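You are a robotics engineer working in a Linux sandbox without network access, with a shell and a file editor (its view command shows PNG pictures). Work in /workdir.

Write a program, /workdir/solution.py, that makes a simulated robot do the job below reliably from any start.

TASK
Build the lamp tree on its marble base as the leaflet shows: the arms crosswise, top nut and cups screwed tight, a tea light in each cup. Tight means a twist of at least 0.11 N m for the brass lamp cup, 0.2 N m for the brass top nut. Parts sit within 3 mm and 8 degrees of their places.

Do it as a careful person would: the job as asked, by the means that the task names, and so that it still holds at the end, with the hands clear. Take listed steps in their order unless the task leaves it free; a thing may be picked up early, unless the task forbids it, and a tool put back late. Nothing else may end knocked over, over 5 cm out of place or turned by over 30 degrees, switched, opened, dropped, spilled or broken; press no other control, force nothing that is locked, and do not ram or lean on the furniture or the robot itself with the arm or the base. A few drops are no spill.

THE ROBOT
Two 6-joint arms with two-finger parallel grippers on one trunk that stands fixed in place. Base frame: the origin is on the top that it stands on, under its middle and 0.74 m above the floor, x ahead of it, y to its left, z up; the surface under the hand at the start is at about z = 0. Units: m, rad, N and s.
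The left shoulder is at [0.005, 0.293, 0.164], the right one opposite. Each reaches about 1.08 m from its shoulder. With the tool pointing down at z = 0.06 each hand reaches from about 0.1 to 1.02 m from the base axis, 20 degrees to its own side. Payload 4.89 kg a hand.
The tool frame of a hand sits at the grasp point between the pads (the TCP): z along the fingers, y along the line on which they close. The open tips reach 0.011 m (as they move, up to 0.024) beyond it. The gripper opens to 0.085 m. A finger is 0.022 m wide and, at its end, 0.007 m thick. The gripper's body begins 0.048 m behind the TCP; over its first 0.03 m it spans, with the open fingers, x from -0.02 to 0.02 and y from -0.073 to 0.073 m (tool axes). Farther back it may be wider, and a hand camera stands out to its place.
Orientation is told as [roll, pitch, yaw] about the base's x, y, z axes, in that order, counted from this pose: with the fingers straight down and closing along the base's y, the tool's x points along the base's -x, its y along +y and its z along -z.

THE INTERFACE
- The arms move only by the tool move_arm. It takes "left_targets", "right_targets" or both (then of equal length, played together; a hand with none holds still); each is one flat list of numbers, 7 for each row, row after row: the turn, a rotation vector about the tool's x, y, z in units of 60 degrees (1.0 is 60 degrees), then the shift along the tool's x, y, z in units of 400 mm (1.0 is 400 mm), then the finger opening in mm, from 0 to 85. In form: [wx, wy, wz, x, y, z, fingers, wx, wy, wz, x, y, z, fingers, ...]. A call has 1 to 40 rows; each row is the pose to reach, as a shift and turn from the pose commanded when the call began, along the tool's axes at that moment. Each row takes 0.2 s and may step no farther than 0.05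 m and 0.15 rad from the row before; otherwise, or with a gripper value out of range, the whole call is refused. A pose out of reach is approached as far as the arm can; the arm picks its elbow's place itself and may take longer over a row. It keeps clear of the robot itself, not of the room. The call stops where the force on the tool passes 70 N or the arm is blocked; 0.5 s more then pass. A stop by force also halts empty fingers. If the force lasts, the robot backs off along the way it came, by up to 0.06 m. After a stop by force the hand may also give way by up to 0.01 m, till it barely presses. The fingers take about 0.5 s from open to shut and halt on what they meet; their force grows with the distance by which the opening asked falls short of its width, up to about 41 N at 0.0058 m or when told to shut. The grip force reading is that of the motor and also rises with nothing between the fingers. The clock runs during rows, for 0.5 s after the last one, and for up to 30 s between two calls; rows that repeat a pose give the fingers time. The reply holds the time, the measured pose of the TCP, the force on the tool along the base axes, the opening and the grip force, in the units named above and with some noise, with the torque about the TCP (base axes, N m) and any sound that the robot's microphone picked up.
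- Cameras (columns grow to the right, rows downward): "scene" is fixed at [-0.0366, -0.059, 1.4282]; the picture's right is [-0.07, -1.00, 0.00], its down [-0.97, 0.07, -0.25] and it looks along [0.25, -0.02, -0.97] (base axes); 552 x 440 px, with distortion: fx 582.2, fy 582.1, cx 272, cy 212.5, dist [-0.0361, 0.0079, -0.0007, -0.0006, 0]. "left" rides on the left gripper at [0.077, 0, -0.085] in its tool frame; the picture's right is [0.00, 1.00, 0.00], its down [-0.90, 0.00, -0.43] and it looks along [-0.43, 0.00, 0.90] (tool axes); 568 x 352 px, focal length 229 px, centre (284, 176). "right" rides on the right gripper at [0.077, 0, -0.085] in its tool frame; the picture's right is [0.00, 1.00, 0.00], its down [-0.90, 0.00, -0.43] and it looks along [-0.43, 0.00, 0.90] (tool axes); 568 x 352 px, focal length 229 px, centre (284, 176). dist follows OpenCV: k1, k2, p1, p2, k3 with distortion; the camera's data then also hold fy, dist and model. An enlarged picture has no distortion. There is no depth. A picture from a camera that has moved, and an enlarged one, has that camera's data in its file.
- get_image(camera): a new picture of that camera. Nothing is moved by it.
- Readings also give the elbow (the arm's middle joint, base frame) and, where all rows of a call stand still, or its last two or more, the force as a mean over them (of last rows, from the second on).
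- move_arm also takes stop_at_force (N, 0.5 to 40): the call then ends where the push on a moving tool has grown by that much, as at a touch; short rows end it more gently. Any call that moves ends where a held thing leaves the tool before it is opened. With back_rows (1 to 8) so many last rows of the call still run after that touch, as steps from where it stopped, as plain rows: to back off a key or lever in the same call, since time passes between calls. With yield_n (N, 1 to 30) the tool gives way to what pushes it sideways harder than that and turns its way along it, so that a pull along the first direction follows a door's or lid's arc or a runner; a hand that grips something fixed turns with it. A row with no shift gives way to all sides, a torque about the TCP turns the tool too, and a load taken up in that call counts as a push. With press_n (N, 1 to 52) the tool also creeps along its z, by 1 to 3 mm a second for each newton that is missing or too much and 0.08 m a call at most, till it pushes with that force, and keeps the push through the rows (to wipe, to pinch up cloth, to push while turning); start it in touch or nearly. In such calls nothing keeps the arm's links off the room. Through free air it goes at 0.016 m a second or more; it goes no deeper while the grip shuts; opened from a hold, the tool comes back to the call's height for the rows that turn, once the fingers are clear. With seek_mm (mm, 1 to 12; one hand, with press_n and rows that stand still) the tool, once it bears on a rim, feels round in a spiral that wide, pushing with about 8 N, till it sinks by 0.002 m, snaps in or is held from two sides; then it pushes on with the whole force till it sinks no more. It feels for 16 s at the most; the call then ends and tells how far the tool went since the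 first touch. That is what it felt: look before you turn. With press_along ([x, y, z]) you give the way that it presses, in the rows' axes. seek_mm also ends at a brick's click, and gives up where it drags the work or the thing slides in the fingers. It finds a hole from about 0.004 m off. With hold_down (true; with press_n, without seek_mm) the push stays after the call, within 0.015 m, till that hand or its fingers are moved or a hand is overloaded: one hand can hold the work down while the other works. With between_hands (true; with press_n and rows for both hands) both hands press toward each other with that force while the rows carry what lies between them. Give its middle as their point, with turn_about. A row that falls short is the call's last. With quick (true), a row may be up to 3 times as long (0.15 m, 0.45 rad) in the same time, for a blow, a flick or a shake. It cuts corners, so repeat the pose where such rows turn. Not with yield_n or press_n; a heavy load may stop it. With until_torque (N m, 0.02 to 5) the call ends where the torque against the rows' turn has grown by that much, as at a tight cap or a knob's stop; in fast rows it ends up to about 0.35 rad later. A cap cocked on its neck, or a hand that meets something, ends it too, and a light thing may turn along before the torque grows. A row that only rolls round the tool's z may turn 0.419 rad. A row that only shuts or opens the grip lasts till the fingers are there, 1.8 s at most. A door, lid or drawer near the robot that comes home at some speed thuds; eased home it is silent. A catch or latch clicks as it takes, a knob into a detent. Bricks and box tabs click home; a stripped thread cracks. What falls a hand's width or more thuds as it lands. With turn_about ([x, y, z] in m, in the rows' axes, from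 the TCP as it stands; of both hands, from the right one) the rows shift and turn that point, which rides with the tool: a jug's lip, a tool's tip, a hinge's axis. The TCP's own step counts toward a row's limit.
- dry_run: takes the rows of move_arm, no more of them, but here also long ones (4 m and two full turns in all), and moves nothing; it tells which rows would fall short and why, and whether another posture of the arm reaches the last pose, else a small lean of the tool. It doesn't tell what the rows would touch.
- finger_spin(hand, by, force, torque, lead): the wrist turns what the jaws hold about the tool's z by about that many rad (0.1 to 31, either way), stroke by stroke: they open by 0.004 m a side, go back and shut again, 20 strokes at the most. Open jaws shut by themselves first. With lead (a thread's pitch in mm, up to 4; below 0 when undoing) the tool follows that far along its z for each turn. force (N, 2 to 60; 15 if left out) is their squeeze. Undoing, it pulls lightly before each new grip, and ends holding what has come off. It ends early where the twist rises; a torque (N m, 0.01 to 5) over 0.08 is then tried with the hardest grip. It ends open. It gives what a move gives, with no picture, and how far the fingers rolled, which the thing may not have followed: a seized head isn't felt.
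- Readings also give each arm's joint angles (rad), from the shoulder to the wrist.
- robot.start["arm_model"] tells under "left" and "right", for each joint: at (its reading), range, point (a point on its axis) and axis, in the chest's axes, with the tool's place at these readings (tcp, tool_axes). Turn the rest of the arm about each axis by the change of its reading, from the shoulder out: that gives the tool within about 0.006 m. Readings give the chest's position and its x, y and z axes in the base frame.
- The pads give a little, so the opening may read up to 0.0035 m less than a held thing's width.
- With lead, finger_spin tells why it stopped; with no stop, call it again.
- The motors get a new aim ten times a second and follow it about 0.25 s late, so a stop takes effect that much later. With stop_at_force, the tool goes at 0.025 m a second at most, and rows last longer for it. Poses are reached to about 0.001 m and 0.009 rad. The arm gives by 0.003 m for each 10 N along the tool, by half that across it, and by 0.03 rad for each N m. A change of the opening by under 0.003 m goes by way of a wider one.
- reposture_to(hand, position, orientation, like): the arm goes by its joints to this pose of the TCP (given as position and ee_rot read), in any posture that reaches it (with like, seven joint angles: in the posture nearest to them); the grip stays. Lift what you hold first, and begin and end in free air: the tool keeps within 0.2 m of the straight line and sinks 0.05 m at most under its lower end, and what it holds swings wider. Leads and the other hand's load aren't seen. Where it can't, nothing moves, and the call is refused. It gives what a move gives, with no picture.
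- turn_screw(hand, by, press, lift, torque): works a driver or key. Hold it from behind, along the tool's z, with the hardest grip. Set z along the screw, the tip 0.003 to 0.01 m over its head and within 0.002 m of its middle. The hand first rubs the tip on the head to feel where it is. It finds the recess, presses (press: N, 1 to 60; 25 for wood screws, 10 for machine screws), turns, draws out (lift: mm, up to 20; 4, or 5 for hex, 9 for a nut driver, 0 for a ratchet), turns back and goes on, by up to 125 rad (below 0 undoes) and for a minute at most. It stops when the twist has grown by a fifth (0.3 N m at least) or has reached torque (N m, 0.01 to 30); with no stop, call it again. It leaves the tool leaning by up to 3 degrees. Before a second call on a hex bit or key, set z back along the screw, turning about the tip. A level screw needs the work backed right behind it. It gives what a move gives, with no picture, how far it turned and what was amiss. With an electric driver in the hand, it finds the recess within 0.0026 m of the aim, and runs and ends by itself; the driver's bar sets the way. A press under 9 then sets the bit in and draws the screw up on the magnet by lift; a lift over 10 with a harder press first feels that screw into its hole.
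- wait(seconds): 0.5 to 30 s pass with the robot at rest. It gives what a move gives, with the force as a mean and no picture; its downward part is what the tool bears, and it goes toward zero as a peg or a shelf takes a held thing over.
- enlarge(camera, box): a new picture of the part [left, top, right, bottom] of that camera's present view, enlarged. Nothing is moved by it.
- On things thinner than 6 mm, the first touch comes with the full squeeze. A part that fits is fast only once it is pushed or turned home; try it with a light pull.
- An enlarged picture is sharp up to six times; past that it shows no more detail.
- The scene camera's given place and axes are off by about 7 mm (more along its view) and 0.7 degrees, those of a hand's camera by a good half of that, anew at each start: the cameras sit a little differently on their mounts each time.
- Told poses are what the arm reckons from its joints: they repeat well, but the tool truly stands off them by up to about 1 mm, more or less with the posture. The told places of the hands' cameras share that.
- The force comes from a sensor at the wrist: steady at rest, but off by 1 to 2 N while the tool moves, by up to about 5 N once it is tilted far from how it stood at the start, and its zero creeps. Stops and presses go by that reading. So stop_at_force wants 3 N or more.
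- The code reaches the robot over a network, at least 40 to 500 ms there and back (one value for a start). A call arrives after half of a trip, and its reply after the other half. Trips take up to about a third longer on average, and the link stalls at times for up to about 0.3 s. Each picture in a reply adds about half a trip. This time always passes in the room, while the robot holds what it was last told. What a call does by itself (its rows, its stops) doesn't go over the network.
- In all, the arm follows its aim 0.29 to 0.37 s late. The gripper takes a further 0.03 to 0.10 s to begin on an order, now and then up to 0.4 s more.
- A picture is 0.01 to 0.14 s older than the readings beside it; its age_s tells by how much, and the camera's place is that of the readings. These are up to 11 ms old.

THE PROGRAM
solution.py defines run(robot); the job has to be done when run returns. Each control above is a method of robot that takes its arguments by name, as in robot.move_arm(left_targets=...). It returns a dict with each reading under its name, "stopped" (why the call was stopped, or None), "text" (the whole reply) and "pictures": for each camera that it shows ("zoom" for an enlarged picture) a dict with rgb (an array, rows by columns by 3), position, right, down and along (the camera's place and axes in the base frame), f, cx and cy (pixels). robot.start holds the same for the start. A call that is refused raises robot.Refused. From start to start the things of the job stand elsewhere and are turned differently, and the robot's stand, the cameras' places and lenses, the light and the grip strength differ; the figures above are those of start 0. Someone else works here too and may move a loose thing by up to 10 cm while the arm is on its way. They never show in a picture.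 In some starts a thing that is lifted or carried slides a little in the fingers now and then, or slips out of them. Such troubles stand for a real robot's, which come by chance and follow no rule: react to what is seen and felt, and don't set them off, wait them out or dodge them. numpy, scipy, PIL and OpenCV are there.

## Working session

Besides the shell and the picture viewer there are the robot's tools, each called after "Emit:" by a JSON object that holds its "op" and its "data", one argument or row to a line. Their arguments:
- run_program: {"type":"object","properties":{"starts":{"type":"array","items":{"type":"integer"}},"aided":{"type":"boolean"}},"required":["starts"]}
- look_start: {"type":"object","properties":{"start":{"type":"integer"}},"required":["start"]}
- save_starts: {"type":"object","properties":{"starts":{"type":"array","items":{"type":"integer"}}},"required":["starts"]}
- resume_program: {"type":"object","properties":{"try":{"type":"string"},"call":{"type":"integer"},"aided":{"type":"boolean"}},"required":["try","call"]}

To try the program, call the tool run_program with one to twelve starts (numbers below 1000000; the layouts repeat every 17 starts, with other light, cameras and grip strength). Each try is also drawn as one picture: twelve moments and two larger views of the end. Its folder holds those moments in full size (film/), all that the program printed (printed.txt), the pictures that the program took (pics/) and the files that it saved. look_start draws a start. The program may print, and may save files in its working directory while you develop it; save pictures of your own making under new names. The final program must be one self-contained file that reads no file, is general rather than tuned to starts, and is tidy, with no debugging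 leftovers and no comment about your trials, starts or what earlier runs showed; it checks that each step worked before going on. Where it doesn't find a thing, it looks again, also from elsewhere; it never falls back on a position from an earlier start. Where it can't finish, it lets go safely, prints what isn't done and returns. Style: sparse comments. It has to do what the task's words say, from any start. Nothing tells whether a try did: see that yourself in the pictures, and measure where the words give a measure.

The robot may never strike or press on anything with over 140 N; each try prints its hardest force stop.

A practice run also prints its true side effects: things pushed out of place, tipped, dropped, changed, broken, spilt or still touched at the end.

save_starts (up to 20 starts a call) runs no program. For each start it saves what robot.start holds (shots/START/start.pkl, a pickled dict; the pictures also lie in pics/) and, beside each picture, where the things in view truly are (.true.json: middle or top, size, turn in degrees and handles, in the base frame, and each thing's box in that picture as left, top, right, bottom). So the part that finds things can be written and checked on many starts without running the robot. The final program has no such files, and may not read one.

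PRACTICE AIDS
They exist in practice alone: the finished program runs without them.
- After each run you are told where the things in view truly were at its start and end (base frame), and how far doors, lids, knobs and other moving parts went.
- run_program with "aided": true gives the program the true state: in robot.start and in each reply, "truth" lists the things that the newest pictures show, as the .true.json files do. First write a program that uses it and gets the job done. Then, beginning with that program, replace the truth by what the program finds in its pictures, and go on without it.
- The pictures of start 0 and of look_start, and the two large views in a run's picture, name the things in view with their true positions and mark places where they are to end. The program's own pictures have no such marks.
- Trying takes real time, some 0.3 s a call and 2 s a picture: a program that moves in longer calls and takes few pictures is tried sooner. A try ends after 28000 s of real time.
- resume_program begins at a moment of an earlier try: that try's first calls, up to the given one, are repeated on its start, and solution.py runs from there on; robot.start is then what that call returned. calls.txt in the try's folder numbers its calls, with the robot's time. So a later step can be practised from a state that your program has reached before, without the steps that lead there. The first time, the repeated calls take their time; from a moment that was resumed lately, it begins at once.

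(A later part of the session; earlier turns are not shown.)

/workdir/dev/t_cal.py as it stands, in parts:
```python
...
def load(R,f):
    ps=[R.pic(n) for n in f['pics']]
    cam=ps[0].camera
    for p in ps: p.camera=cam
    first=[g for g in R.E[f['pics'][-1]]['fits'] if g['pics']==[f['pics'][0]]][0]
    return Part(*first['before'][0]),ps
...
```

Emit:
{"op": "run_program", "data": {
  "starts": [105,106,107,108,109,110,111,112,113,114,115,116]
}}

```text
start 105: the program ran to its end; ended at 1888 s after 1168 calls; force stops 0; side effects: none; picture: runs/051_start105/film.png
truly, at the start (base frame, m): marble lamp base middle [0.37, -0.012, 0.084], turned -85.0 degrees; red bead middle [0.244, 0.389, 0.02], turned 87.0 degrees; long lamp arm middle [0.449, 0.276, 0.012], turned -83.0 degrees; tea light middle [0.21, -0.029, 0.009], turned -54.0 degrees; tea light middle [0.449, -0.219, 0.009], turned -62.0 degrees; green bead middle [0.139, 0.147, 0.028], turned 142.0 degrees; short lamp arm middle [0.323, 0.312, 0.012], turned -109.0 degrees; tea light middle [0.434, -0.128, 0.009], turned -2.0 degrees; tea light middle [0.087, -0.266, 0.009], turned -129.0 degrees; brass lamp cup middle [0.241, -0.169, 0.012], turned -104.0 degrees; brass lamp cup middle [0.337, -0.14, 0.012], turned 40.0 degrees; brass lamp cup middle [0.302, -0.337, 0.012], turned 154.0 degrees; brass lamp cup middle [0.487, 0.004, 0.012], turned 17.0 degrees; brass top nut middle [0.312, 0.107, 0.023], turned 44.0 degrees; lamp tree leaflet middle [0.635, 0.0, 0.133], turned -90.0 degrees; painted pine box middle [0.423, 0.5, 0.013], turned -88.0 degrees
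truly, at the end (base frame, m): marble lamp base middle [0.37, -0.012, 0.084], turned -84.0 degrees; red bead middle [0.37, -0.013, 0.052], turned 86.0 degrees; long lamp arm middle [0.37, -0.012, 0.083], turned 2.0 degrees; tea light middle [0.368, 0.055, 0.178], turned -80.0 degrees; tea light middle [0.27, -0.016, 0.109], turned -62.0 degrees; green bead middle [0.37, -0.013, 0.114], turned 139.0 degrees; short lamp arm middle [0.37, -0.012, 0.153], turned -89.0 degrees; tea light middle [0.37, -0.08, 0.178], turned -2.0 degrees; tea light middle [0.47, -0.009, 0.109], turned -128.0 degrees; brass lamp cup middle [0.372, -0.08, 0.168], turned 174.0 degrees; brass lamp cup middle [0.368, 0.056, 0.168], turned -167.0 degrees; brass lamp cup middle [0.27, -0.016, 0.099], turned 168.0 degrees; brass lamp cup middle [0.47, -0.008, 0.099], turned 32.0 degrees; brass top nut middle [0.37, -0.012, 0.18], turned 30.0 degrees
truly, parts that move: painted swivel lid turns from 0 (shut) to 135 (open) degrees: 130 at the start, 130 to 130 on the way, 130 at the end
the short arm slipped out of the fingers; trying again
The lamp tree is finished.

start 106: the program ran to its end; ended at 2103 s after 1366 calls; force stops 0; side effects: none; picture: runs/051_start106/film.png
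truly, at the start (base frame, m): marble lamp base middle [0.183, -0.039, 0.084], turned 167.0 degrees; red bead middle [0.392, 0.095, 0.02], turned 93.0 degrees; long lamp arm middle [0.479, 0.16, 0.012], turned -87.0 degrees; tea light middle [0.316, -0.261, 0.009], turned -171.0 degrees; tea light middle [0.137, -0.247, 0.009], turned -142.0 degrees; green bead middle [0.244, 0.153, 0.028], turned -100.0 degrees; short lamp arm middle [0.363, 0.243, 0.012], turned -98.0 degrees; tea light middle [0.303, -0.096, 0.009], turned 42.0 degrees; tea light middle [0.415, -0.28, 0.009], turned 95.0 degrees; brass lamp cup middle [0.4, -0.06, 0.012], turned 95.0 degrees; brass lamp cup middle [0.598, -0.292, 0.012], turned 68.0 degrees; brass lamp cup middle [0.321, 0.025, 0.012], turned 86.0 degrees; brass lamp cup middle [0.348, -0.366, 0.012], turned 141.0 degrees; brass top nut middle [0.121, 0.16, 0.023], turned 27.0 degrees; lamp tree leaflet middle [0.635, 0.0, 0.133], turned -90.0 degrees
truly, at the end (base frame, m): marble lamp base middle [0.182, -0.038, 0.084], turned 165.0 degrees; red bead middle [0.183, -0.039, 0.052], turned 85.0 degrees; long lamp arm middle [0.182, -0.038, 0.083], turned -109.0 degrees; tea light middle [0.15, -0.133, 0.109], turned 107.0 degrees; tea light middle [0.118, -0.016, 0.178], turned -142.0 degrees; green bead middle [0.182, -0.038, 0.114], turned -107.0 degrees; short lamp arm middle [0.182, -0.038, 0.153], turned -19.0 degrees; tea light middle [0.246, -0.062, 0.178], turned 34.0 degrees; tea light middle [0.215, 0.056, 0.109], turned 110.0 degrees; brass lamp cup middle [0.214, 0.056, 0.099], turned 139.0 degrees; brass lamp cup middle [0.247, -0.061, 0.168], turned 45.0 degrees; brass lamp cup middle [0.151, -0.133, 0.099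], turned 122.0 degrees; brass lamp cup middle [0.118, -0.016, 0.168], turned 127.0 degrees; brass top nut middle [0.182, -0.038, 0.18], turned 105.0 degrees
The lamp tree is finished.

start 107: the program ran to its end; ended at 1778 s after 1165 calls; force stops 0; side effects: none; picture: runs/051_start107/film.png
truly, at the start (base frame, m): marble lamp base middle [0.278, 0.026, 0.084], turned 91.0 degrees; red bead middle [0.146, 0.096, 0.02], turned 6.0 degrees; long lamp arm middle [0.447, 0.188, 0.012], turned 98.0 degrees; tea light middle [0.18, -0.236, 0.009], turned -104.0 degrees; green bead middle [0.397, -0.072, 0.028], turned 120.0 degrees; short lamp arm middle [0.36, 0.243, 0.012], turned 87.0 degrees; tea light middle [0.449, -0.288, 0.009], turned 37.0 degrees; tea light middle [0.228, -0.125, 0.009], turned 81.0 degrees; brass lamp cup middle [0.368, -0.286, 0.012], turned 166.0 degrees; brass lamp cup middle [0.595, -0.338, 0.012], turned -69.0 degrees; brass lamp cup middle [0.351, -0.149, 0.012], turned 129.0 degrees; brass lamp cup middle [0.254, -0.209, 0.012], turned -81.0 degrees; brass top nut middle [0.294, 0.297, 0.023], turned -116.0 degrees; lamp tree leaflet middle [0.632, -0.001, 0.133], turned -89.0 degrees
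truly, at the end (base frame, m): marble lamp base middle [0.278, 0.025, 0.084], turned 91.0 degrees; red bead middle [0.277, 0.026, 0.052], turned 4.0 degrees; long lamp arm middle [0.278, 0.025, 0.083], turned 88.0 degrees; tea light middle [0.346, 0.021, 0.178], turned 11.0 degrees; tea light middle [0.21, 0.03, 0.178], turned -104.0 degrees; green bead middle [0.277, 0.025, 0.114], turned 116.0 degrees; short lamp arm middle [0.278, 0.025, 0.153], turned -3.0 degrees; tea light middle [0.274, -0.076, 0.109], turned 43.0 degrees; tea light middle [0.282, 0.125, 0.109], turned 80.0 degrees; brass lamp cup middle [0.274, -0.074, 0.099], turned -141.0 degrees; brass lamp cup middle [0.21, 0.029, 0.168], turned -122.0 degrees; brass lamp cup middle [0.282, 0.125, 0.099], turned -94.0 degrees; brass lamp cup middle [0.346, 0.022, 0.168], turned -66.0 degrees; brass top nut middle [0.278, 0.025, 0.18], turned -141.0 degrees
the tea light slipped out of the fingers; trying again
The lamp tree is finished.

start 108: the program ran to its end; ended at 1811 s after 1111 calls; force stops 0; side effects: none; picture: runs/051_start108/film.png
truly, at the start (base frame, m): marble lamp base middle [0.347, 0.045, 0.084], turned 76.0 degrees; red bead middle [0.331, -0.115, 0.02], turned -108.0 degrees; long lamp arm middle [0.418, 0.307, 0.012], turned 92.0 degrees; tea light middle [0.337, -0.359, 0.009], turned -117.0 degrees; tea light middle [0.215, -0.102, 0.009], turned -43.0 degrees; green bead middle [0.193, 0.254, 0.028], turned 68.0 degrees; short lamp arm middle [0.329, 0.237, 0.012], turned 67.0 degrees; tea light middle [0.357, -0.217, 0.009], turned 124.0 degrees; brass lamp cup middle [0.222, -0.182, 0.012], turned 165.0 degrees; brass lamp cup middle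 [0.201, 0.106, 0.012], turned -144.0 degrees; brass lamp cup middle [0.276, -0.259, 0.012], turned 147.0 degrees; brass top nut middle [0.222, 0.168, 0.023], turned 90.0 degrees; lamp tree leaflet middle [0.585, 0.0, 0.133], turned -90.0 degrees
truly, at the end (base frame, m): marble lamp base middle [0.346, 0.045, 0.084], turned 76.0 degrees; red bead middle [0.346, 0.044, 0.052], turned -105.0 degrees; long lamp arm middle [0.346, 0.045, 0.083], turned 73.0 degrees; tea light middle [0.411, 0.024, 0.178], turned -117.0 degrees; tea light middle [0.376, 0.14, 0.109], turned -28.0 degrees; green bead middle [0.346, 0.045, 0.114], turned 67.0 degrees; short lamp arm middle [0.346, 0.045, 0.153], turned -18.0 degrees; tea light middle [0.281, 0.066, 0.178], turned -176.0 degrees; tea light middle [0.315, -0.051, 0.109], turned 124.0 degrees; brass lamp cup middle [0.411, 0.024, 0.168], turned 173.0 degrees; brass lamp cup middle [0.281, 0.066, 0.168], turned -3.0 degrees; brass lamp cup middle [0.376, 0.14, 0.099], turned 133.0 degrees; brass lamp cup middle [0.316, -0.05, 0.099], turned -156.0 degrees; brass top nut middle [0.346, 0.045, 0.18], turned 145.0 degrees
the right hand met something on its way down; trying again
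The lamp tree is finished.

start 109: the program ran to its end; ended at 2150 s after 1269 calls; force stops 0; side effects: none; picture: runs/051_start109/film.png
truly, at the start (base frame, m): marble lamp base middle [0.256, -0.063, 0.084], turned 79.0 degrees; red bead middle [0.184, 0.127, 0.02], turned 4.0 degrees; long lamp arm middle [0.289, 0.311, 0.012], turned 10.0 degrees; tea light middle [0.271, -0.205, 0.009], turned -126.0 degrees; green bead middle [0.282, 0.132, 0.028], turned -100.0 degrees; short lamp arm middle [0.357, 0.143, 0.012], turned 93.0 degrees; tea light middle [0.396, -0.13, 0.009], turned -53.0 degrees; tea light middle [0.332, -0.282, 0.009], turned 81.0 degrees; brass lamp cup middle [0.479, -0.052, 0.012], turned -150.0 degrees; brass lamp cup middle [0.226, -0.307, 0.012], turned 44.0 degrees; brass lamp cup middle [0.373, -0.044, 0.012], turned -2.0 degrees; brass lamp cup middle [0.366, -0.47, 0.012], turned -24.0 degrees; brass top nut middle [0.487, 0.22, 0.023], turned 63.0 degrees; lamp tree leaflet middle [0.635, -0.05, 0.133], turned -90.0 degrees
truly, at the end (base frame, m): marble lamp base middle [0.256, -0.063, 0.084], turned 73.0 degrees; red bead middle [0.256, -0.063, 0.052], turned 16.0 degrees; long lamp arm middle [0.256, -0.063, 0.083], turned 69.0 degrees; tea light middle [0.319, -0.088, 0.178], turned 129.0 degrees; tea light middle [0.192, -0.038, 0.178], turned -119.0 degrees; green bead middle [0.255, -0.063, 0.114], turned -110.0 degrees; short lamp arm middle [0.256, -0.063, 0.153], turned 159.0 degrees; tea light middle [0.22, -0.156, 0.109], turned -52.0 degrees; tea light middle [0.292, 0.03, 0.109], turned 81.0 degrees; brass lamp cup middle [0.22, -0.156, 0.099], turned 36.0 degrees;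 brass lamp cup middle [0.319, -0.088, 0.168], turned -9.0 degrees; brass lamp cup middle [0.291, 0.03, 0.099], turned 78.0 degrees; brass lamp cup middle [0.192, -0.038, 0.168], turned 28.0 degrees; brass top nut middle [0.256, -0.063, 0.18], turned -57.0 degrees
the cup slipped out of the fingers; trying again
the cup slipped out of the fingers; trying again
The lamp tree is finished.

start 110: the program ran to its end; ended at 1558 s after 1064 calls; force stops 0; side effects: none; picture: runs/051_start110/film.png
truly, at the start (base frame, m): marble lamp base middle [0.281, -0.019, 0.084], turned -54.0 degrees; red bead middle [0.14, 0.134, 0.02], turned -137.0 degrees; long lamp arm middle [0.409, 0.159, 0.012], turned -86.0 degrees; tea light middle [0.233, -0.363, 0.009], turned 130.0 degrees; tea light middle [0.133, -0.202, 0.009], turned 156.0 degrees; green bead middle [0.063, 0.222, 0.028], turned -23.0 degrees; short lamp arm middle [0.319, 0.223, 0.012], turned -77.0 degrees; tea light middle [0.525, -0.348, 0.009], turned 115.0 degrees; tea light middle [0.42, -0.048, 0.009], turned 41.0 degrees; brass lamp cup middle [0.121, 0.031, 0.012], turned 126.0 degrees; brass lamp cup middle [0.397, -0.196, 0.012], turned 120.0 degrees; brass lamp cup middle [0.353, -0.383, 0.012], turned 7.0 degrees; brass lamp cup middle [0.36, -0.275, 0.012], turned 173.0 degrees; brass top nut middle [0.212, 0.361, 0.023], turned 115.0 degrees; lamp tree leaflet middle [0.583, -0.084, 0.133], turned -91.0 degrees
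truly, at the end (base frame, m): marble lamp base middle [0.281, -0.019, 0.084], turned -53.0 degrees; red bead middle [0.281, -0.019, 0.052], turned -138.0 degrees; long lamp arm middle [0.281, -0.019, 0.083], turned 34.0 degrees; tea light middle [0.245, 0.039, 0.178], turned 131.0 degrees; tea light middle [0.364, 0.036, 0.109], turned 156.0 degrees; green bead middle [0.281, -0.019, 0.114], turned -27.0 degrees; short lamp arm middle [0.281, -0.019, 0.153], turned -58.0 degrees; tea light middle [0.317, -0.076, 0.178], turned 115.0 degrees; tea light middle [0.198, -0.074, 0.109], turned 41.0 degrees; brass lamp cup middle [0.364, 0.037, 0.099], turned 140.0 degrees; brass lamp cup middle [0.317, -0.076, 0.168], turned 90.0 degrees; brass lamp cup middle [0.198, -0.074, 0.099], turned 32.0 degrees; brass lamp cup middle [0.244, 0.039, 0.168], turned -67.0 degrees; brass top nut middle [0.281, -0.019, 0.18], turned 94.0 degrees
The lamp tree is finished.

start 111: the program ran to its end; ended at 1585 s after 1130 calls; force stops 0; side effects: none; picture: runs/051_start111/film.png
truly, at the start (base frame, m): marble lamp base middle [0.22, -0.019, 0.084], turned 172.0 degrees; red bead middle [0.204, 0.16, 0.02], turned -179.0 degrees; long lamp arm middle [0.476, 0.252, 0.012], turned -94.0 degrees; tea light middle [0.377, -0.306, 0.009], turned 173.0 degrees; tea light middle [0.483, -0.194, 0.009], turned -167.0 degrees; green bead middle [0.184, 0.373, 0.028], turned -123.0 degrees; short lamp arm middle [0.353, 0.15, 0.012], turned 179.0 degrees; tea light middle [0.27, -0.139, 0.009], turned 65.0 degrees; brass lamp cup middle [0.343, -0.07, 0.012], turned -67.0 degrees; brass lamp cup middle [0.431, -0.103, 0.012], turned 85.0 degrees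; brass lamp cup middle [0.471, -0.001, 0.012], turned 92.0 degrees; brass lamp cup middle [0.357, -0.214, 0.012], turned 106.0 degrees; brass top nut middle [0.119, 0.09, 0.023], turned -156.0 degrees; lamp tree leaflet middle [0.635, 0.0, 0.133], turned -90.0 degrees
truly, at the end (base frame, m): marble lamp base middle [0.22, -0.019, 0.084], turned 172.0 degrees; red bead middle [0.22, -0.019, 0.052], turned 179.0 degrees; long lamp arm middle [0.22, -0.019, 0.083], turned -12.0 degrees; tea light middle [0.234, 0.047, 0.178], turned 173.0 degrees; green bead middle [0.22, -0.019, 0.114], turned -127.0 degrees; short lamp arm middle [0.22, -0.019, 0.153], turned -102.0 degrees; tea light middle [0.205, -0.086, 0.178], turned 6.0 degrees; tea light middle [0.318, -0.04, 0.109], turned 80.0 degrees; brass lamp cup middle [0.206, -0.085, 0.168], turned -87.0 degrees; brass lamp cup middle [0.318, -0.039, 0.099], turned 76.0 degrees; brass lamp cup middle [0.234, 0.048, 0.168], turned -180.0 degrees; brass top nut middle [0.22, -0.019, 0.18], turned 49.0 degrees
truly, parts that move: painted swivel lid turns from 0 (shut) to 135 (open) degrees: 130 at the start, 130 to 130 on the way, 130 at the end
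The lamp tree is finished.

start 112: the program ran to its end; ended at 1986 s after 1158 calls; force stops 0; side effects: none; picture: runs/051_start112/film.png
truly, at the start (base frame, m): marble lamp base middle [0.239, 0.007, 0.084], turned -112.0 degrees; red bead middle [0.418, -0.026, 0.02], turned 12.0 degrees; long lamp arm middle [0.46, 0.226, 0.012], turned -83.0 degrees; tea light middle [0.179, -0.316, 0.009], turned -105.0 degrees; tea light middle [0.493, -0.33, 0.009], turned 153.0 degrees; green bead middle [0.281, 0.393, 0.028], turned 65.0 degrees; short lamp arm middle [0.356, 0.274, 0.012], turned -87.0 degrees; tea light middle [0.348, -0.401, 0.009], turned -25.0 degrees; brass lamp cup middle [0.253, -0.192, 0.012], turned 12.0 degrees; brass lamp cup middle [0.473, -0.196, 0.012], turned -91.0 degrees; brass lamp cup middle [0.098, -0.173, 0.012], turned -95.0 degrees; brass lamp cup middle [0.403, 0.065, 0.012], turned 170.0 degrees; brass top nut middle [0.297, 0.257, 0.023], turned -170.0 degrees; lamp tree leaflet middle [0.615, -0.018, 0.133], turned -88.0 degrees
truly, at the end (base frame, m): marble lamp base middle [0.239, 0.008, 0.084], turned -112.0 degrees; red bead middle [0.239, 0.008, 0.052], turned 21.0 degrees; long lamp arm middle [0.239, 0.008, 0.083], turned -26.0 degrees; tea light middle [0.209, -0.054, 0.178], turned -146.0 degrees; tea light middle [0.149, 0.051, 0.109], turned 153.0 degrees; green bead middle [0.239, 0.007, 0.114], turned 60.0 degrees; short lamp arm middle [0.239, 0.008, 0.153], turned -117.0 degrees; tea light middle [0.27, 0.068, 0.178], turned -26.0 degrees; tea light middle [0.33, -0.037, 0.109], turned 116.0 degrees; brass lamp cup middle [0.149, 0.051, 0.099], turned 41.0 degrees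; brass lamp cup middle [0.27, 0.068, 0.168], turned -44.0 degrees; brass lamp cup middle [0.209, -0.053, 0.168], turned 144.0 degrees; brass lamp cup middle [0.329, -0.036, 0.099], turned 147.0 degrees; brass top nut middle [0.239, 0.008, 0.18], turned -163.0 degrees
The lamp tree is finished.

start 113: the program ran to its end; ended at 1910 s after 1207 calls; force stops 0; side effects: none; picture: runs/051_start113/film.png
truly, at the start (base frame, m): marble lamp base middle [0.249, 0.012, 0.084], turned -93.0 degrees; red bead middle [0.337, 0.182, 0.02], turned -78.0 degrees; long lamp arm middle [0.091, 0.157, 0.012], turned -73.0 degrees; tea light middle [0.312, -0.343, 0.009], turned 11.0 degrees; tea light middle [0.153, -0.1, 0.009], turned -87.0 degrees; green bead middle [0.101, -0.042, 0.028], turned -83.0 degrees; short lamp arm middle [0.434, 0.338, 0.012], turned -108.0 degrees; tea light middle [0.443, -0.253, 0.009], turned 145.0 degrees; brass lamp cup middle [0.276, -0.249, 0.012], turned -53.0 degrees; brass lamp cup middle [0.192, -0.277, 0.012], turned 1.0 degrees; brass lamp cup middle [0.364, 0.049, 0.012], turned -69.0 degrees; brass lamp cup middle [0.28, -0.159, 0.012], turned 144.0 degrees; brass top nut middle [0.177, 0.265, 0.023], turned 99.0 degrees; lamp tree leaflet middle [0.519, 0.019, 0.133], turned -88.0 degrees
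truly, at the end (base frame, m): marble lamp base middle [0.249, 0.012, 0.084], turned -93.0 degrees; red bead middle [0.248, 0.012, 0.052], turned -81.0 degrees; long lamp arm middle [0.249, 0.012, 0.083], turned -7.0 degrees; tea light middle [0.257, 0.08, 0.178], turned 11.0 degrees; tea light middle [0.348, 0.0, 0.109], turned -94.0 degrees; green bead middle [0.248, 0.013, 0.114], turned -88.0 degrees; short lamp arm middle [0.249, 0.012, 0.153], turned -97.0 degrees; tea light middle [0.15, 0.025, 0.109], turned 115.0 degrees; tea light middle [0.24, -0.055, 0.178], turned 47.0 degrees; brass lamp cup middle [0.149, 0.024, 0.099], turned -46.0 degrees; brass lamp cup middle [0.257, 0.08, 0.168], turned 46.0 degrees; brass lamp cup middle [0.24, -0.055, 0.168], turned 126.0 degrees; brass lamp cup middle [0.348, 0.0, 0.099], turned -120.0 degrees; brass top nut middle [0.249, 0.012, 0.18], turned 89.0 degrees
truly, parts that move: painted swivel lid turns from 0 (shut) to 135 (open) degrees: 130 at the start, 130 to 130 on the way, 130 at the end
The lamp tree is finished.

start 114: the program ran to its end; ended at 2166 s after 1354 calls; force stops 0; side effects: none; picture: runs/051_start114/film.png
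truly, at the start (base frame, m): marble lamp base middle [0.295, -0.286, 0.084], turned -94.0 degrees; red bead middle [0.176, -0.338, 0.02], turned -116.0 degrees; long lamp arm middle [0.534, -0.032, 0.012], turned 4.0 degrees; tea light middle [0.313, -0.424, 0.009], turned -112.0 degrees; tea light middle [0.321, -0.682, 0.009], turned -107.0 degrees; green bead middle [0.463, -0.219, 0.028], turned -161.0 degrees; short lamp arm middle [0.334, -0.114, 0.012], turned 70.0 degrees; tea light middle [0.474, -0.361, 0.009], turned -90.0 degrees; tea light middle [0.338, -0.605, 0.009], turned -11.0 degrees; brass lamp cup middle [0.152, -0.636, 0.012], turned -99.0 degrees; brass lamp cup middle [0.175, -0.717, 0.012], turned -23.0 degrees; brass lamp cup middle [0.24, -0.496, 0.012], turned -48.0 degrees; brass lamp cup middle [0.362, -0.535, 0.012], turned -65.0 degrees; brass top nut middle [0.254, -0.095, 0.023], turned 28.0 degrees; lamp tree leaflet middle [0.635, -0.3, 0.133], turned -90.0 degrees; painted pine box middle [0.423, 0.2, 0.013], turned -88.0 degrees
truly, at the end (base frame, m): marble lamp base middle [0.294, -0.287, 0.084], turned -94.0 degrees; red bead middle [0.294, -0.286, 0.052], turned -132.0 degrees; long lamp arm middle [0.294, -0.287, 0.083], turned 83.0 degrees; tea light middle [0.306, -0.188, 0.109], turned -120.0 degrees; tea light middle [0.282, -0.386, 0.109], turned -107.0 degrees; green bead middle [0.294, -0.287, 0.114], turned -164.0 degrees; short lamp arm middle [0.294, -0.287, 0.153], turned 172.0 degrees; tea light middle [0.361, -0.296, 0.178], turned -91.0 degrees; tea light middle [0.227, -0.276, 0.178], turned -28.0 degrees; brass lamp cup middle [0.282, -0.386, 0.099], turned -87.0 degrees; brass lamp cup middle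 [0.361, -0.296, 0.168], turned -30.0 degrees; brass lamp cup middle [0.306, -0.187, 0.099], turned -101.0 degrees; brass lamp cup middle [0.227, -0.277, 0.168], turned -126.0 degrees; brass top nut middle [0.294, -0.287, 0.18], turned 12.0 degrees
truly, parts that move: painted swivel lid turns from 0 (shut) to 135 (open) degrees: 130 at the start, 130 to 130 on the way, 130 at the end
The lamp tree is finished.

start 115: the program ran to its end; ended at 1617 s after 1131 calls; force stops 0; side effects: none; picture: runs/051_start115/film.png
truly, at the start (base frame, m): marble lamp base middle [0.269, 0.032, 0.084], turned -116.0 degrees; red bead middle [0.316, 0.165, 0.02], turned 3.0 degrees; long lamp arm middle [0.472, 0.158, 0.012], turned -100.0 degrees; tea light middle [0.422, -0.122, 0.009], turned 45.0 degrees; tea light middle [0.282, -0.363, 0.009], turned 129.0 degrees; green bead middle [0.318, 0.242, 0.028], turned -18.0 degrees; short lamp arm middle [0.391, 0.329, 0.012], turned 166.0 degrees; tea light middle [0.143, -0.302, 0.009], turned -127.0 degrees; tea light middle [0.495, -0.113, 0.009], turned -175.0 degrees; brass lamp cup middle [0.192, -0.155, 0.012], turned -129.0 degrees; brass lamp cup middle [0.467, -0.008, 0.012], turned -176.0 degrees; brass lamp cup middle [0.446, -0.199, 0.012], turned -3.0 degrees; brass lamp cup middle [0.573, -0.296, 0.012], turned -127.0 degrees; brass top nut middle [0.554, 0.248, 0.023], turned 91.0 degrees; lamp tree leaflet middle [0.635, 0.0, 0.133], turned -90.0 degrees
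truly, at the end (base frame, m): marble lamp base middle [0.268, 0.032, 0.084], turned -116.0 degrees; red bead middle [0.268, 0.032, 0.052], turned 1.0 degrees; long lamp arm middle [0.268, 0.031, 0.083], turned -120.0 degrees; tea light middle [0.219, -0.056, 0.109], turned 45.0 degrees; tea light middle [0.327, -0.004, 0.178], turned 114.0 degrees; green bead middle [0.268, 0.031, 0.114], turned -23.0 degrees; short lamp arm middle [0.268, 0.032, 0.153], turned 149.0 degrees; tea light middle [0.21, 0.067, 0.178], turned -143.0 degrees; tea light middle [0.318, 0.118, 0.109], turned -174.0 degrees; brass lamp cup middle [0.318, 0.118, 0.099], turned -70.0 degrees; brass lamp cup middle [0.219, -0.055, 0.099], turned -140.0 degrees; brass lamp cup middle [0.327, -0.003, 0.168], turned -48.0 degrees; brass lamp cup middle [0.21, 0.066, 0.168], turned 159.0 degrees; brass top nut middle [0.268, 0.032, 0.18], turned 152.0 degrees
The lamp tree is finished.

start 116: the program ran to its end; ended at 1912 s after 1199 calls; force stops 0; side effects: none; picture: runs/051_start116/film.png
truly, at the start (base frame, m): marble lamp base middle [0.321, -0.063, 0.084], turned 30.0 degrees; red bead middle [0.166, 0.022, 0.02], turned 10.0 degrees; long lamp arm middle [0.455, 0.208, 0.012], turned -88.0 degrees; tea light middle [0.393, -0.266, 0.009], turned -167.0 degrees; tea light middle [0.469, -0.365, 0.009], turned 174.0 degrees; green bead middle [0.176, 0.324, 0.028], turned -59.0 degrees; short lamp arm middle [0.36, 0.174, 0.012], turned -97.0 degrees; tea light middle [0.156, -0.19, 0.009], turned -61.0 degrees; tea light middle [0.471, -0.035, 0.009], turned -2.0 degrees; brass lamp cup middle [0.267, 0.069, 0.012], turned -83.0 degrees; brass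 lamp cup middle [0.19, -0.118, 0.012], turned 11.0 degrees; brass lamp cup middle [0.463, -0.211, 0.012], turned 30.0 degrees; brass lamp cup middle [0.242, -0.424, 0.012], turned -55.0 degrees; brass top nut middle [0.181, 0.193, 0.023], turned -3.0 degrees; lamp tree leaflet middle [0.63, -0.043, 0.133], turned -90.0 degrees
truly, at the end (base frame, m): marble lamp base middle [0.321, -0.063, 0.084], turned 29.0 degrees; red bead middle [0.321, -0.063, 0.052], turned 8.0 degrees; long lamp arm middle [0.321, -0.063, 0.083], turned -154.0 degrees; tea light middle [0.232, -0.107, 0.109], turned -167.0 degrees; tea light middle [0.411, -0.019, 0.109], turned 166.0 degrees; green bead middle [0.321, -0.062, 0.114], turned -63.0 degrees; short lamp arm middle [0.321, -0.063, 0.153], turned -65.0 degrees; tea light middle [0.349, -0.124, 0.178], turned -75.0 degrees; tea light middle [0.293, -0.001, 0.178], turned -30.0 degrees; brass lamp cup middle [0.231, -0.107, 0.099], turned 21.0 degrees; brass lamp cup middle [0.292, -0.001, 0.168], turned 125.0 degrees; brass lamp cup middle [0.411, -0.018, 0.099], turned -171.0 degrees; brass lamp cup middle [0.35, -0.124, 0.168], turned -146.0 degrees; brass top nut middle [0.321, -0.063, 0.18], turned -27.0 degrees
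truly, parts that move: painted swivel lid turns from 0 (shut) to 135 (open) degrees: 130 at the start, 130 to 130 on the way, 130 at the end
The lamp tree is finished.
```

```bash
cd /workdir && python3 - <<'E'
import glob,cv2,numpy as np,json,os
fs=sorted(glob.glob('runs/051_start111/pics/*.png'),key=lambda f:int(os.path.basename(f).split('_')[0]))
last=fs[-12:]
ims=[]
for f in last:
    im=cv2.resize(cv2.imread(f),(426,264)); cv2.putText(im,os.path.basename(f),(4,16),0,0.5,(0,255,255),1); ims.append(im)
cv2.imwrite('/tmp/v111.png',np.vstack([np.hstack(ims[i:i+3]) for i in range(0,12,3)]))
E
grep -v "s move_arm$\|s wait$\|s enlarge$\|s get_image$" runs/051_start108/calls.txt | head
```

```text
(no output)
```

View /tmp/v111.png

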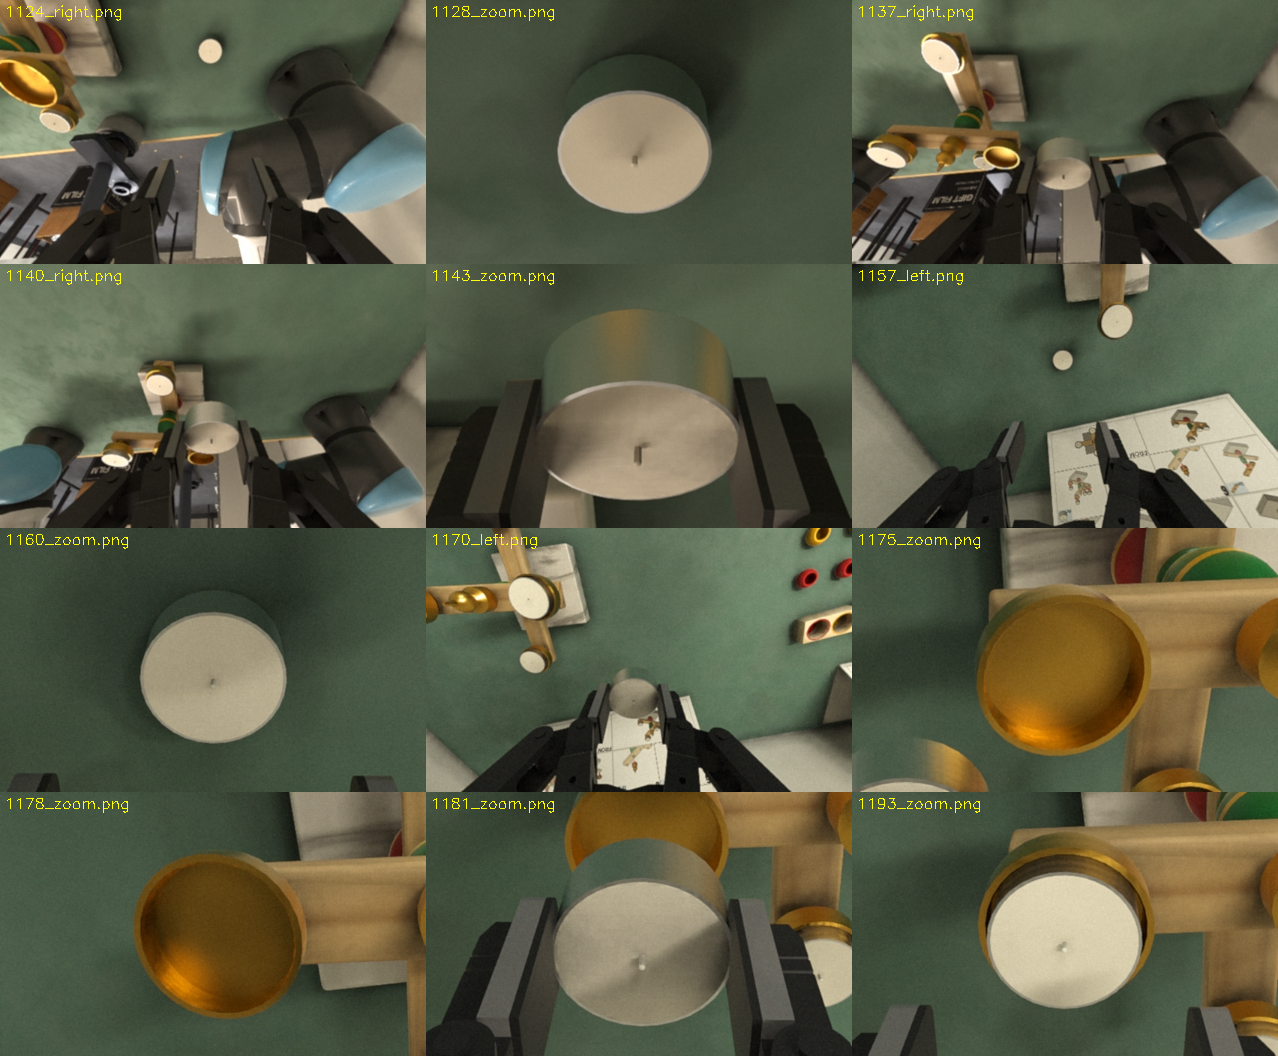

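View /workdir/runs/051_start111/film.png

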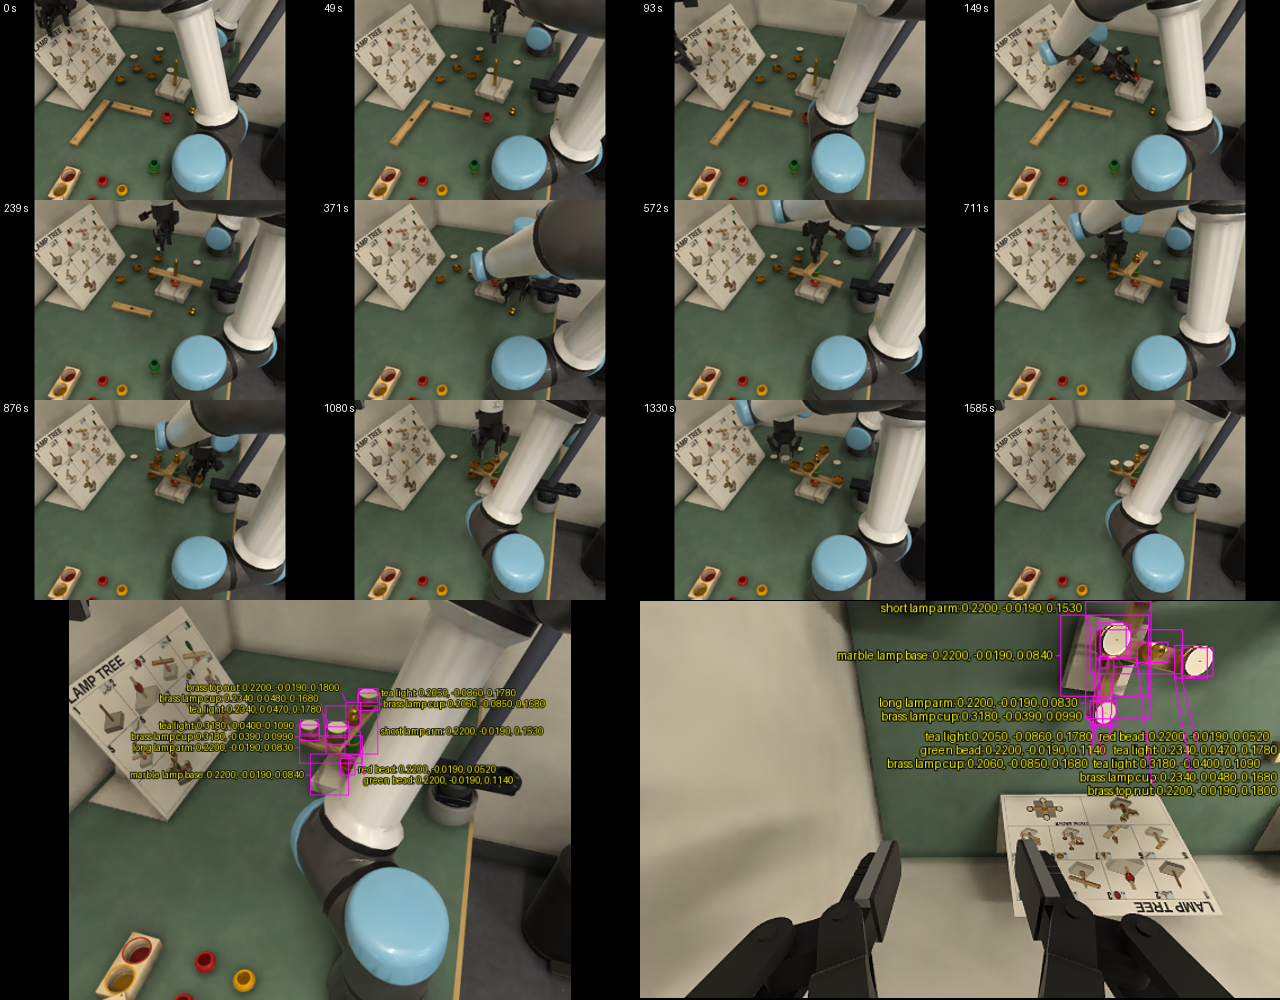

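```bash
cd /workdir && python3 - <<'E'
import glob,cv2,numpy as np,json,os
def fs(r): return sorted(glob.glob(f'runs/{r}/pics/*.png'),key=lambda f:int(os.path.basename(f).split('_')[0]))
sel=[]
for f in fs('051_start111'):
    if 'zoom' not in f: continue
    j=json.load(open(f[:-4]+'.json'))
    p,r,d,a=(np.array(j[k]) for k in ('position','right','down','along'))
    v=np.array([0.122,0,0.11])-p; z=v@a
    u,w=j['cx']+j['f']*(v@r)/z, j['cy']+j['f']*(v@d)/z
    if z>0 and z<0.25 and 180<u<390 and 80<w<270: sel.append(f)
print(sel)
ims=[]
for f in sel[-3:]:
    im=cv2.resize(cv2.imread(f),(426,264)); cv2.putText(im,os.path.basename(f),(4,16),0,0.5,(0,255,255),1); ims.append(im)
cv2.imwrite('/tmp/v111.png',np.hstack(ims))
print([os.path.basename(f)[:-4] for f in fs('051_start108')])
E
```

```text
['runs/051_start111/pics/608_zoom.png', 'runs/051_start111/pics/611_zoom.png', 'runs/051_start111/pics/628_zoom.png', 'runs/051_start111/pics/689_zoom.png', 'runs/051_start111/pics/1053_zoom.png', 'runs/051_start111/pics/1056_zoom.png', 'runs/051_start111/pics/1072_zoom.png']
['000_scene', '000_left', '000_right', '007_left', '008_zoom', '014_right', '018_zoom', '022_zoom', '027_zoom', '035_zoom', '040_zoom', '045_zoom', '050_left', '051_zoom', '052_zoom', '053_zoom', '054_zoom', '055_zoom', '056_zoom', '058_zoom', '059_zoom', '060_zoom', '061_zoom', '062_zoom', '063_zoom', '064_zoom', '070_right', '071_zoom', '072_zoom', '077_right', '081_zoom', '094_right', '098_zoom', '101_zoom', '105_zoom', '134_zoom', '142_right', '145_zoom', '157_right', '162_right', '163_zoom', '170_left', '173_zoom', '187_left', '191_zoom', '194_zoom', '197_zoom', '218_zoom', '225_left', '228_zoom', '237_left', '240_zoom', '244_zoom', '247_zoom', '264_zoom', '270_left', '273_zoom', '285_left', '289_zoom',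 '292_zoom', '295_zoom', '310_zoom', '317_left', '320_zoom', '335_left', '339_zoom', '342_zoom', '345_zoom', '355_zoom', '455_zoom', '461_right', '464_zoom', '482_right', '486_zoom', '489_zoom', '493_zoom', '506_zoom', '561_zoom', '570_left', '573_zoom', '582_left', '586_zoom', '589_zoom', '593_zoom', '606_zoom', '670_zoom', '675_left', '679_zoom', '692_left', '695_zoom', '698_zoom', '701_zoom', '712_zoom', '798_zoom', '805_right', '808_zoom', '817_right', '820_zoom', '836_right', '839_zoom', '851_right', '855_zoom', '860_zoom', '863_zoom', '876_zoom', '962_zoom', '967_right', '970_zoom', '980_right', '984_zoom', '987_zoom', '991_zoom', '1007_zoom', '1013_left', '1016_zoom', '1029_left', '1033_zoom', '1036_zoom', '1039_zoom', '1048_zoom', '1056_right', '1060_zoom', '1071_right', '1074_zoom', '1077_zoom', '1080_zoom', '1094_zoom', '1101_right', '1105_zoom', '1122_right', '1125_zoom', '1139_right', '1143_zoom', '1153_right', '1158_zoom', '1162_zoom', '1165_zoom', '1173_zoom']
```

View /tmp/v111.png

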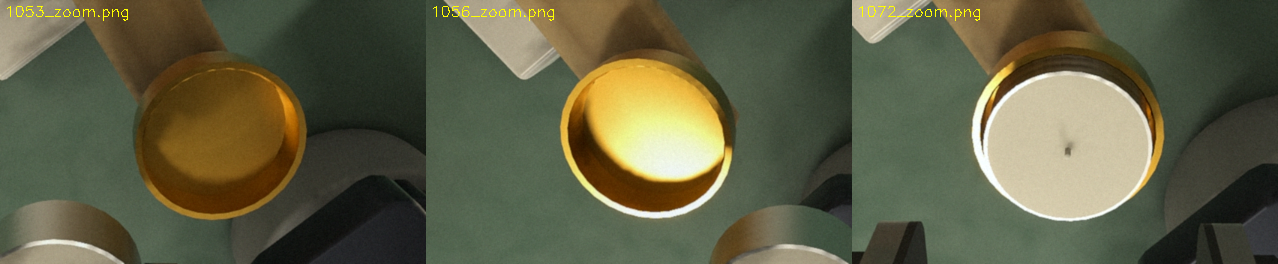

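```bash
cd /workdir && python3 - <<'E'
import glob,cv2,numpy as np,json,os
ims=[]
for n in ['805_right','808_zoom','817_right','820_zoom','1101_right','1105_zoom','1122_right','1125_zoom','1139_right']:
    im=cv2.resize(cv2.imread(f'runs/051_start108/pics/{n}.png'),(426,264)); cv2.putText(im,n,(4,16),0,0.5,(0,255,255),1); ims.append(im)
cv2.imwrite('/tmp/v108.png',np.vstack([np.hstack(ims[i:i+3]) for i in range(0,9,3)]))
E
```

```text
(no output)
```

View /tmp/v108.png

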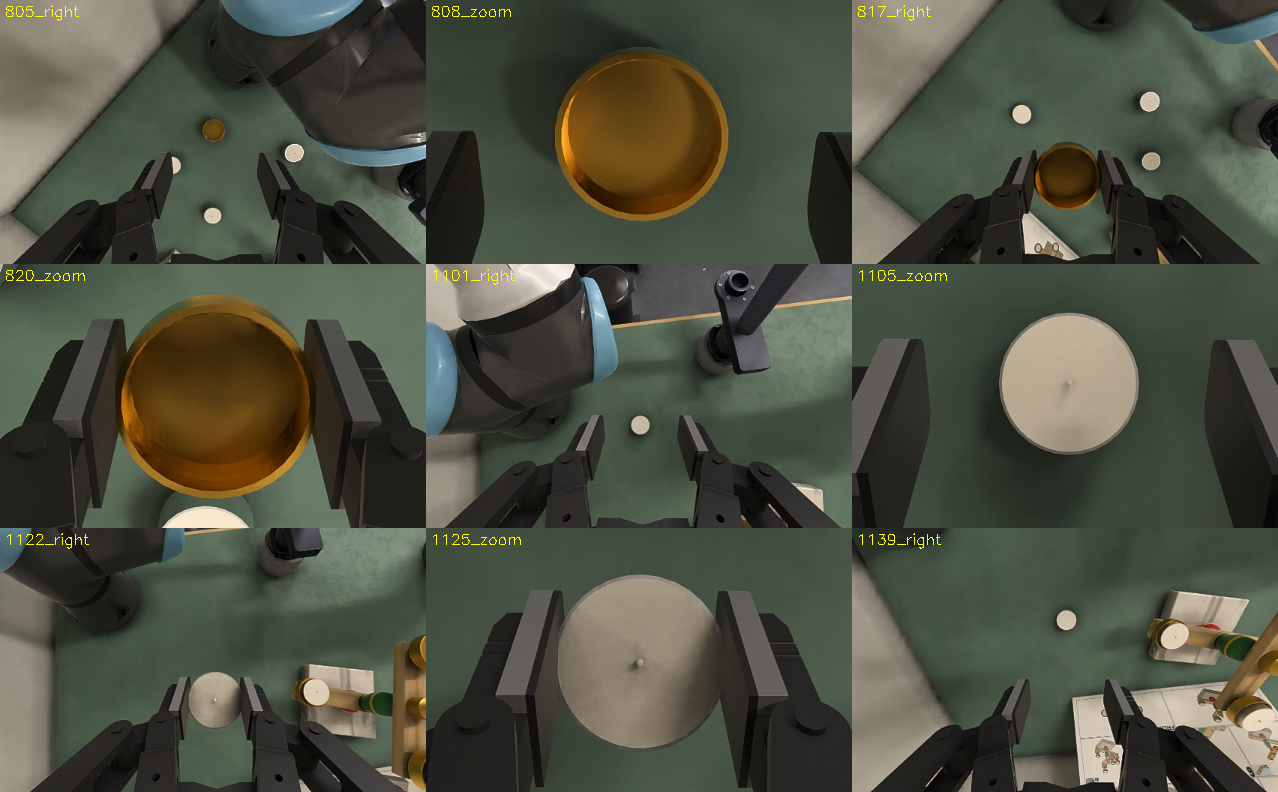

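```bash
cd /workdir && python3 - <<'E'
import glob,cv2,numpy as np,json,os
ims=[]
for n in ['142_right','145_zoom','157_right','162_right','170_left','173_zoom']:
    im=cv2.resize(cv2.imread(f'runs/051_start108/pics/{n}.png'),(426,264)); cv2.putText(im,n,(4,16),0,0.5,(0,255,255),1); ims.append(im)
cv2.imwrite('/tmp/v108.png',np.vstack([np.hstack(ims[i:i+3]) for i in range(0,6,3)]))
E
```

```text
(no output)
```

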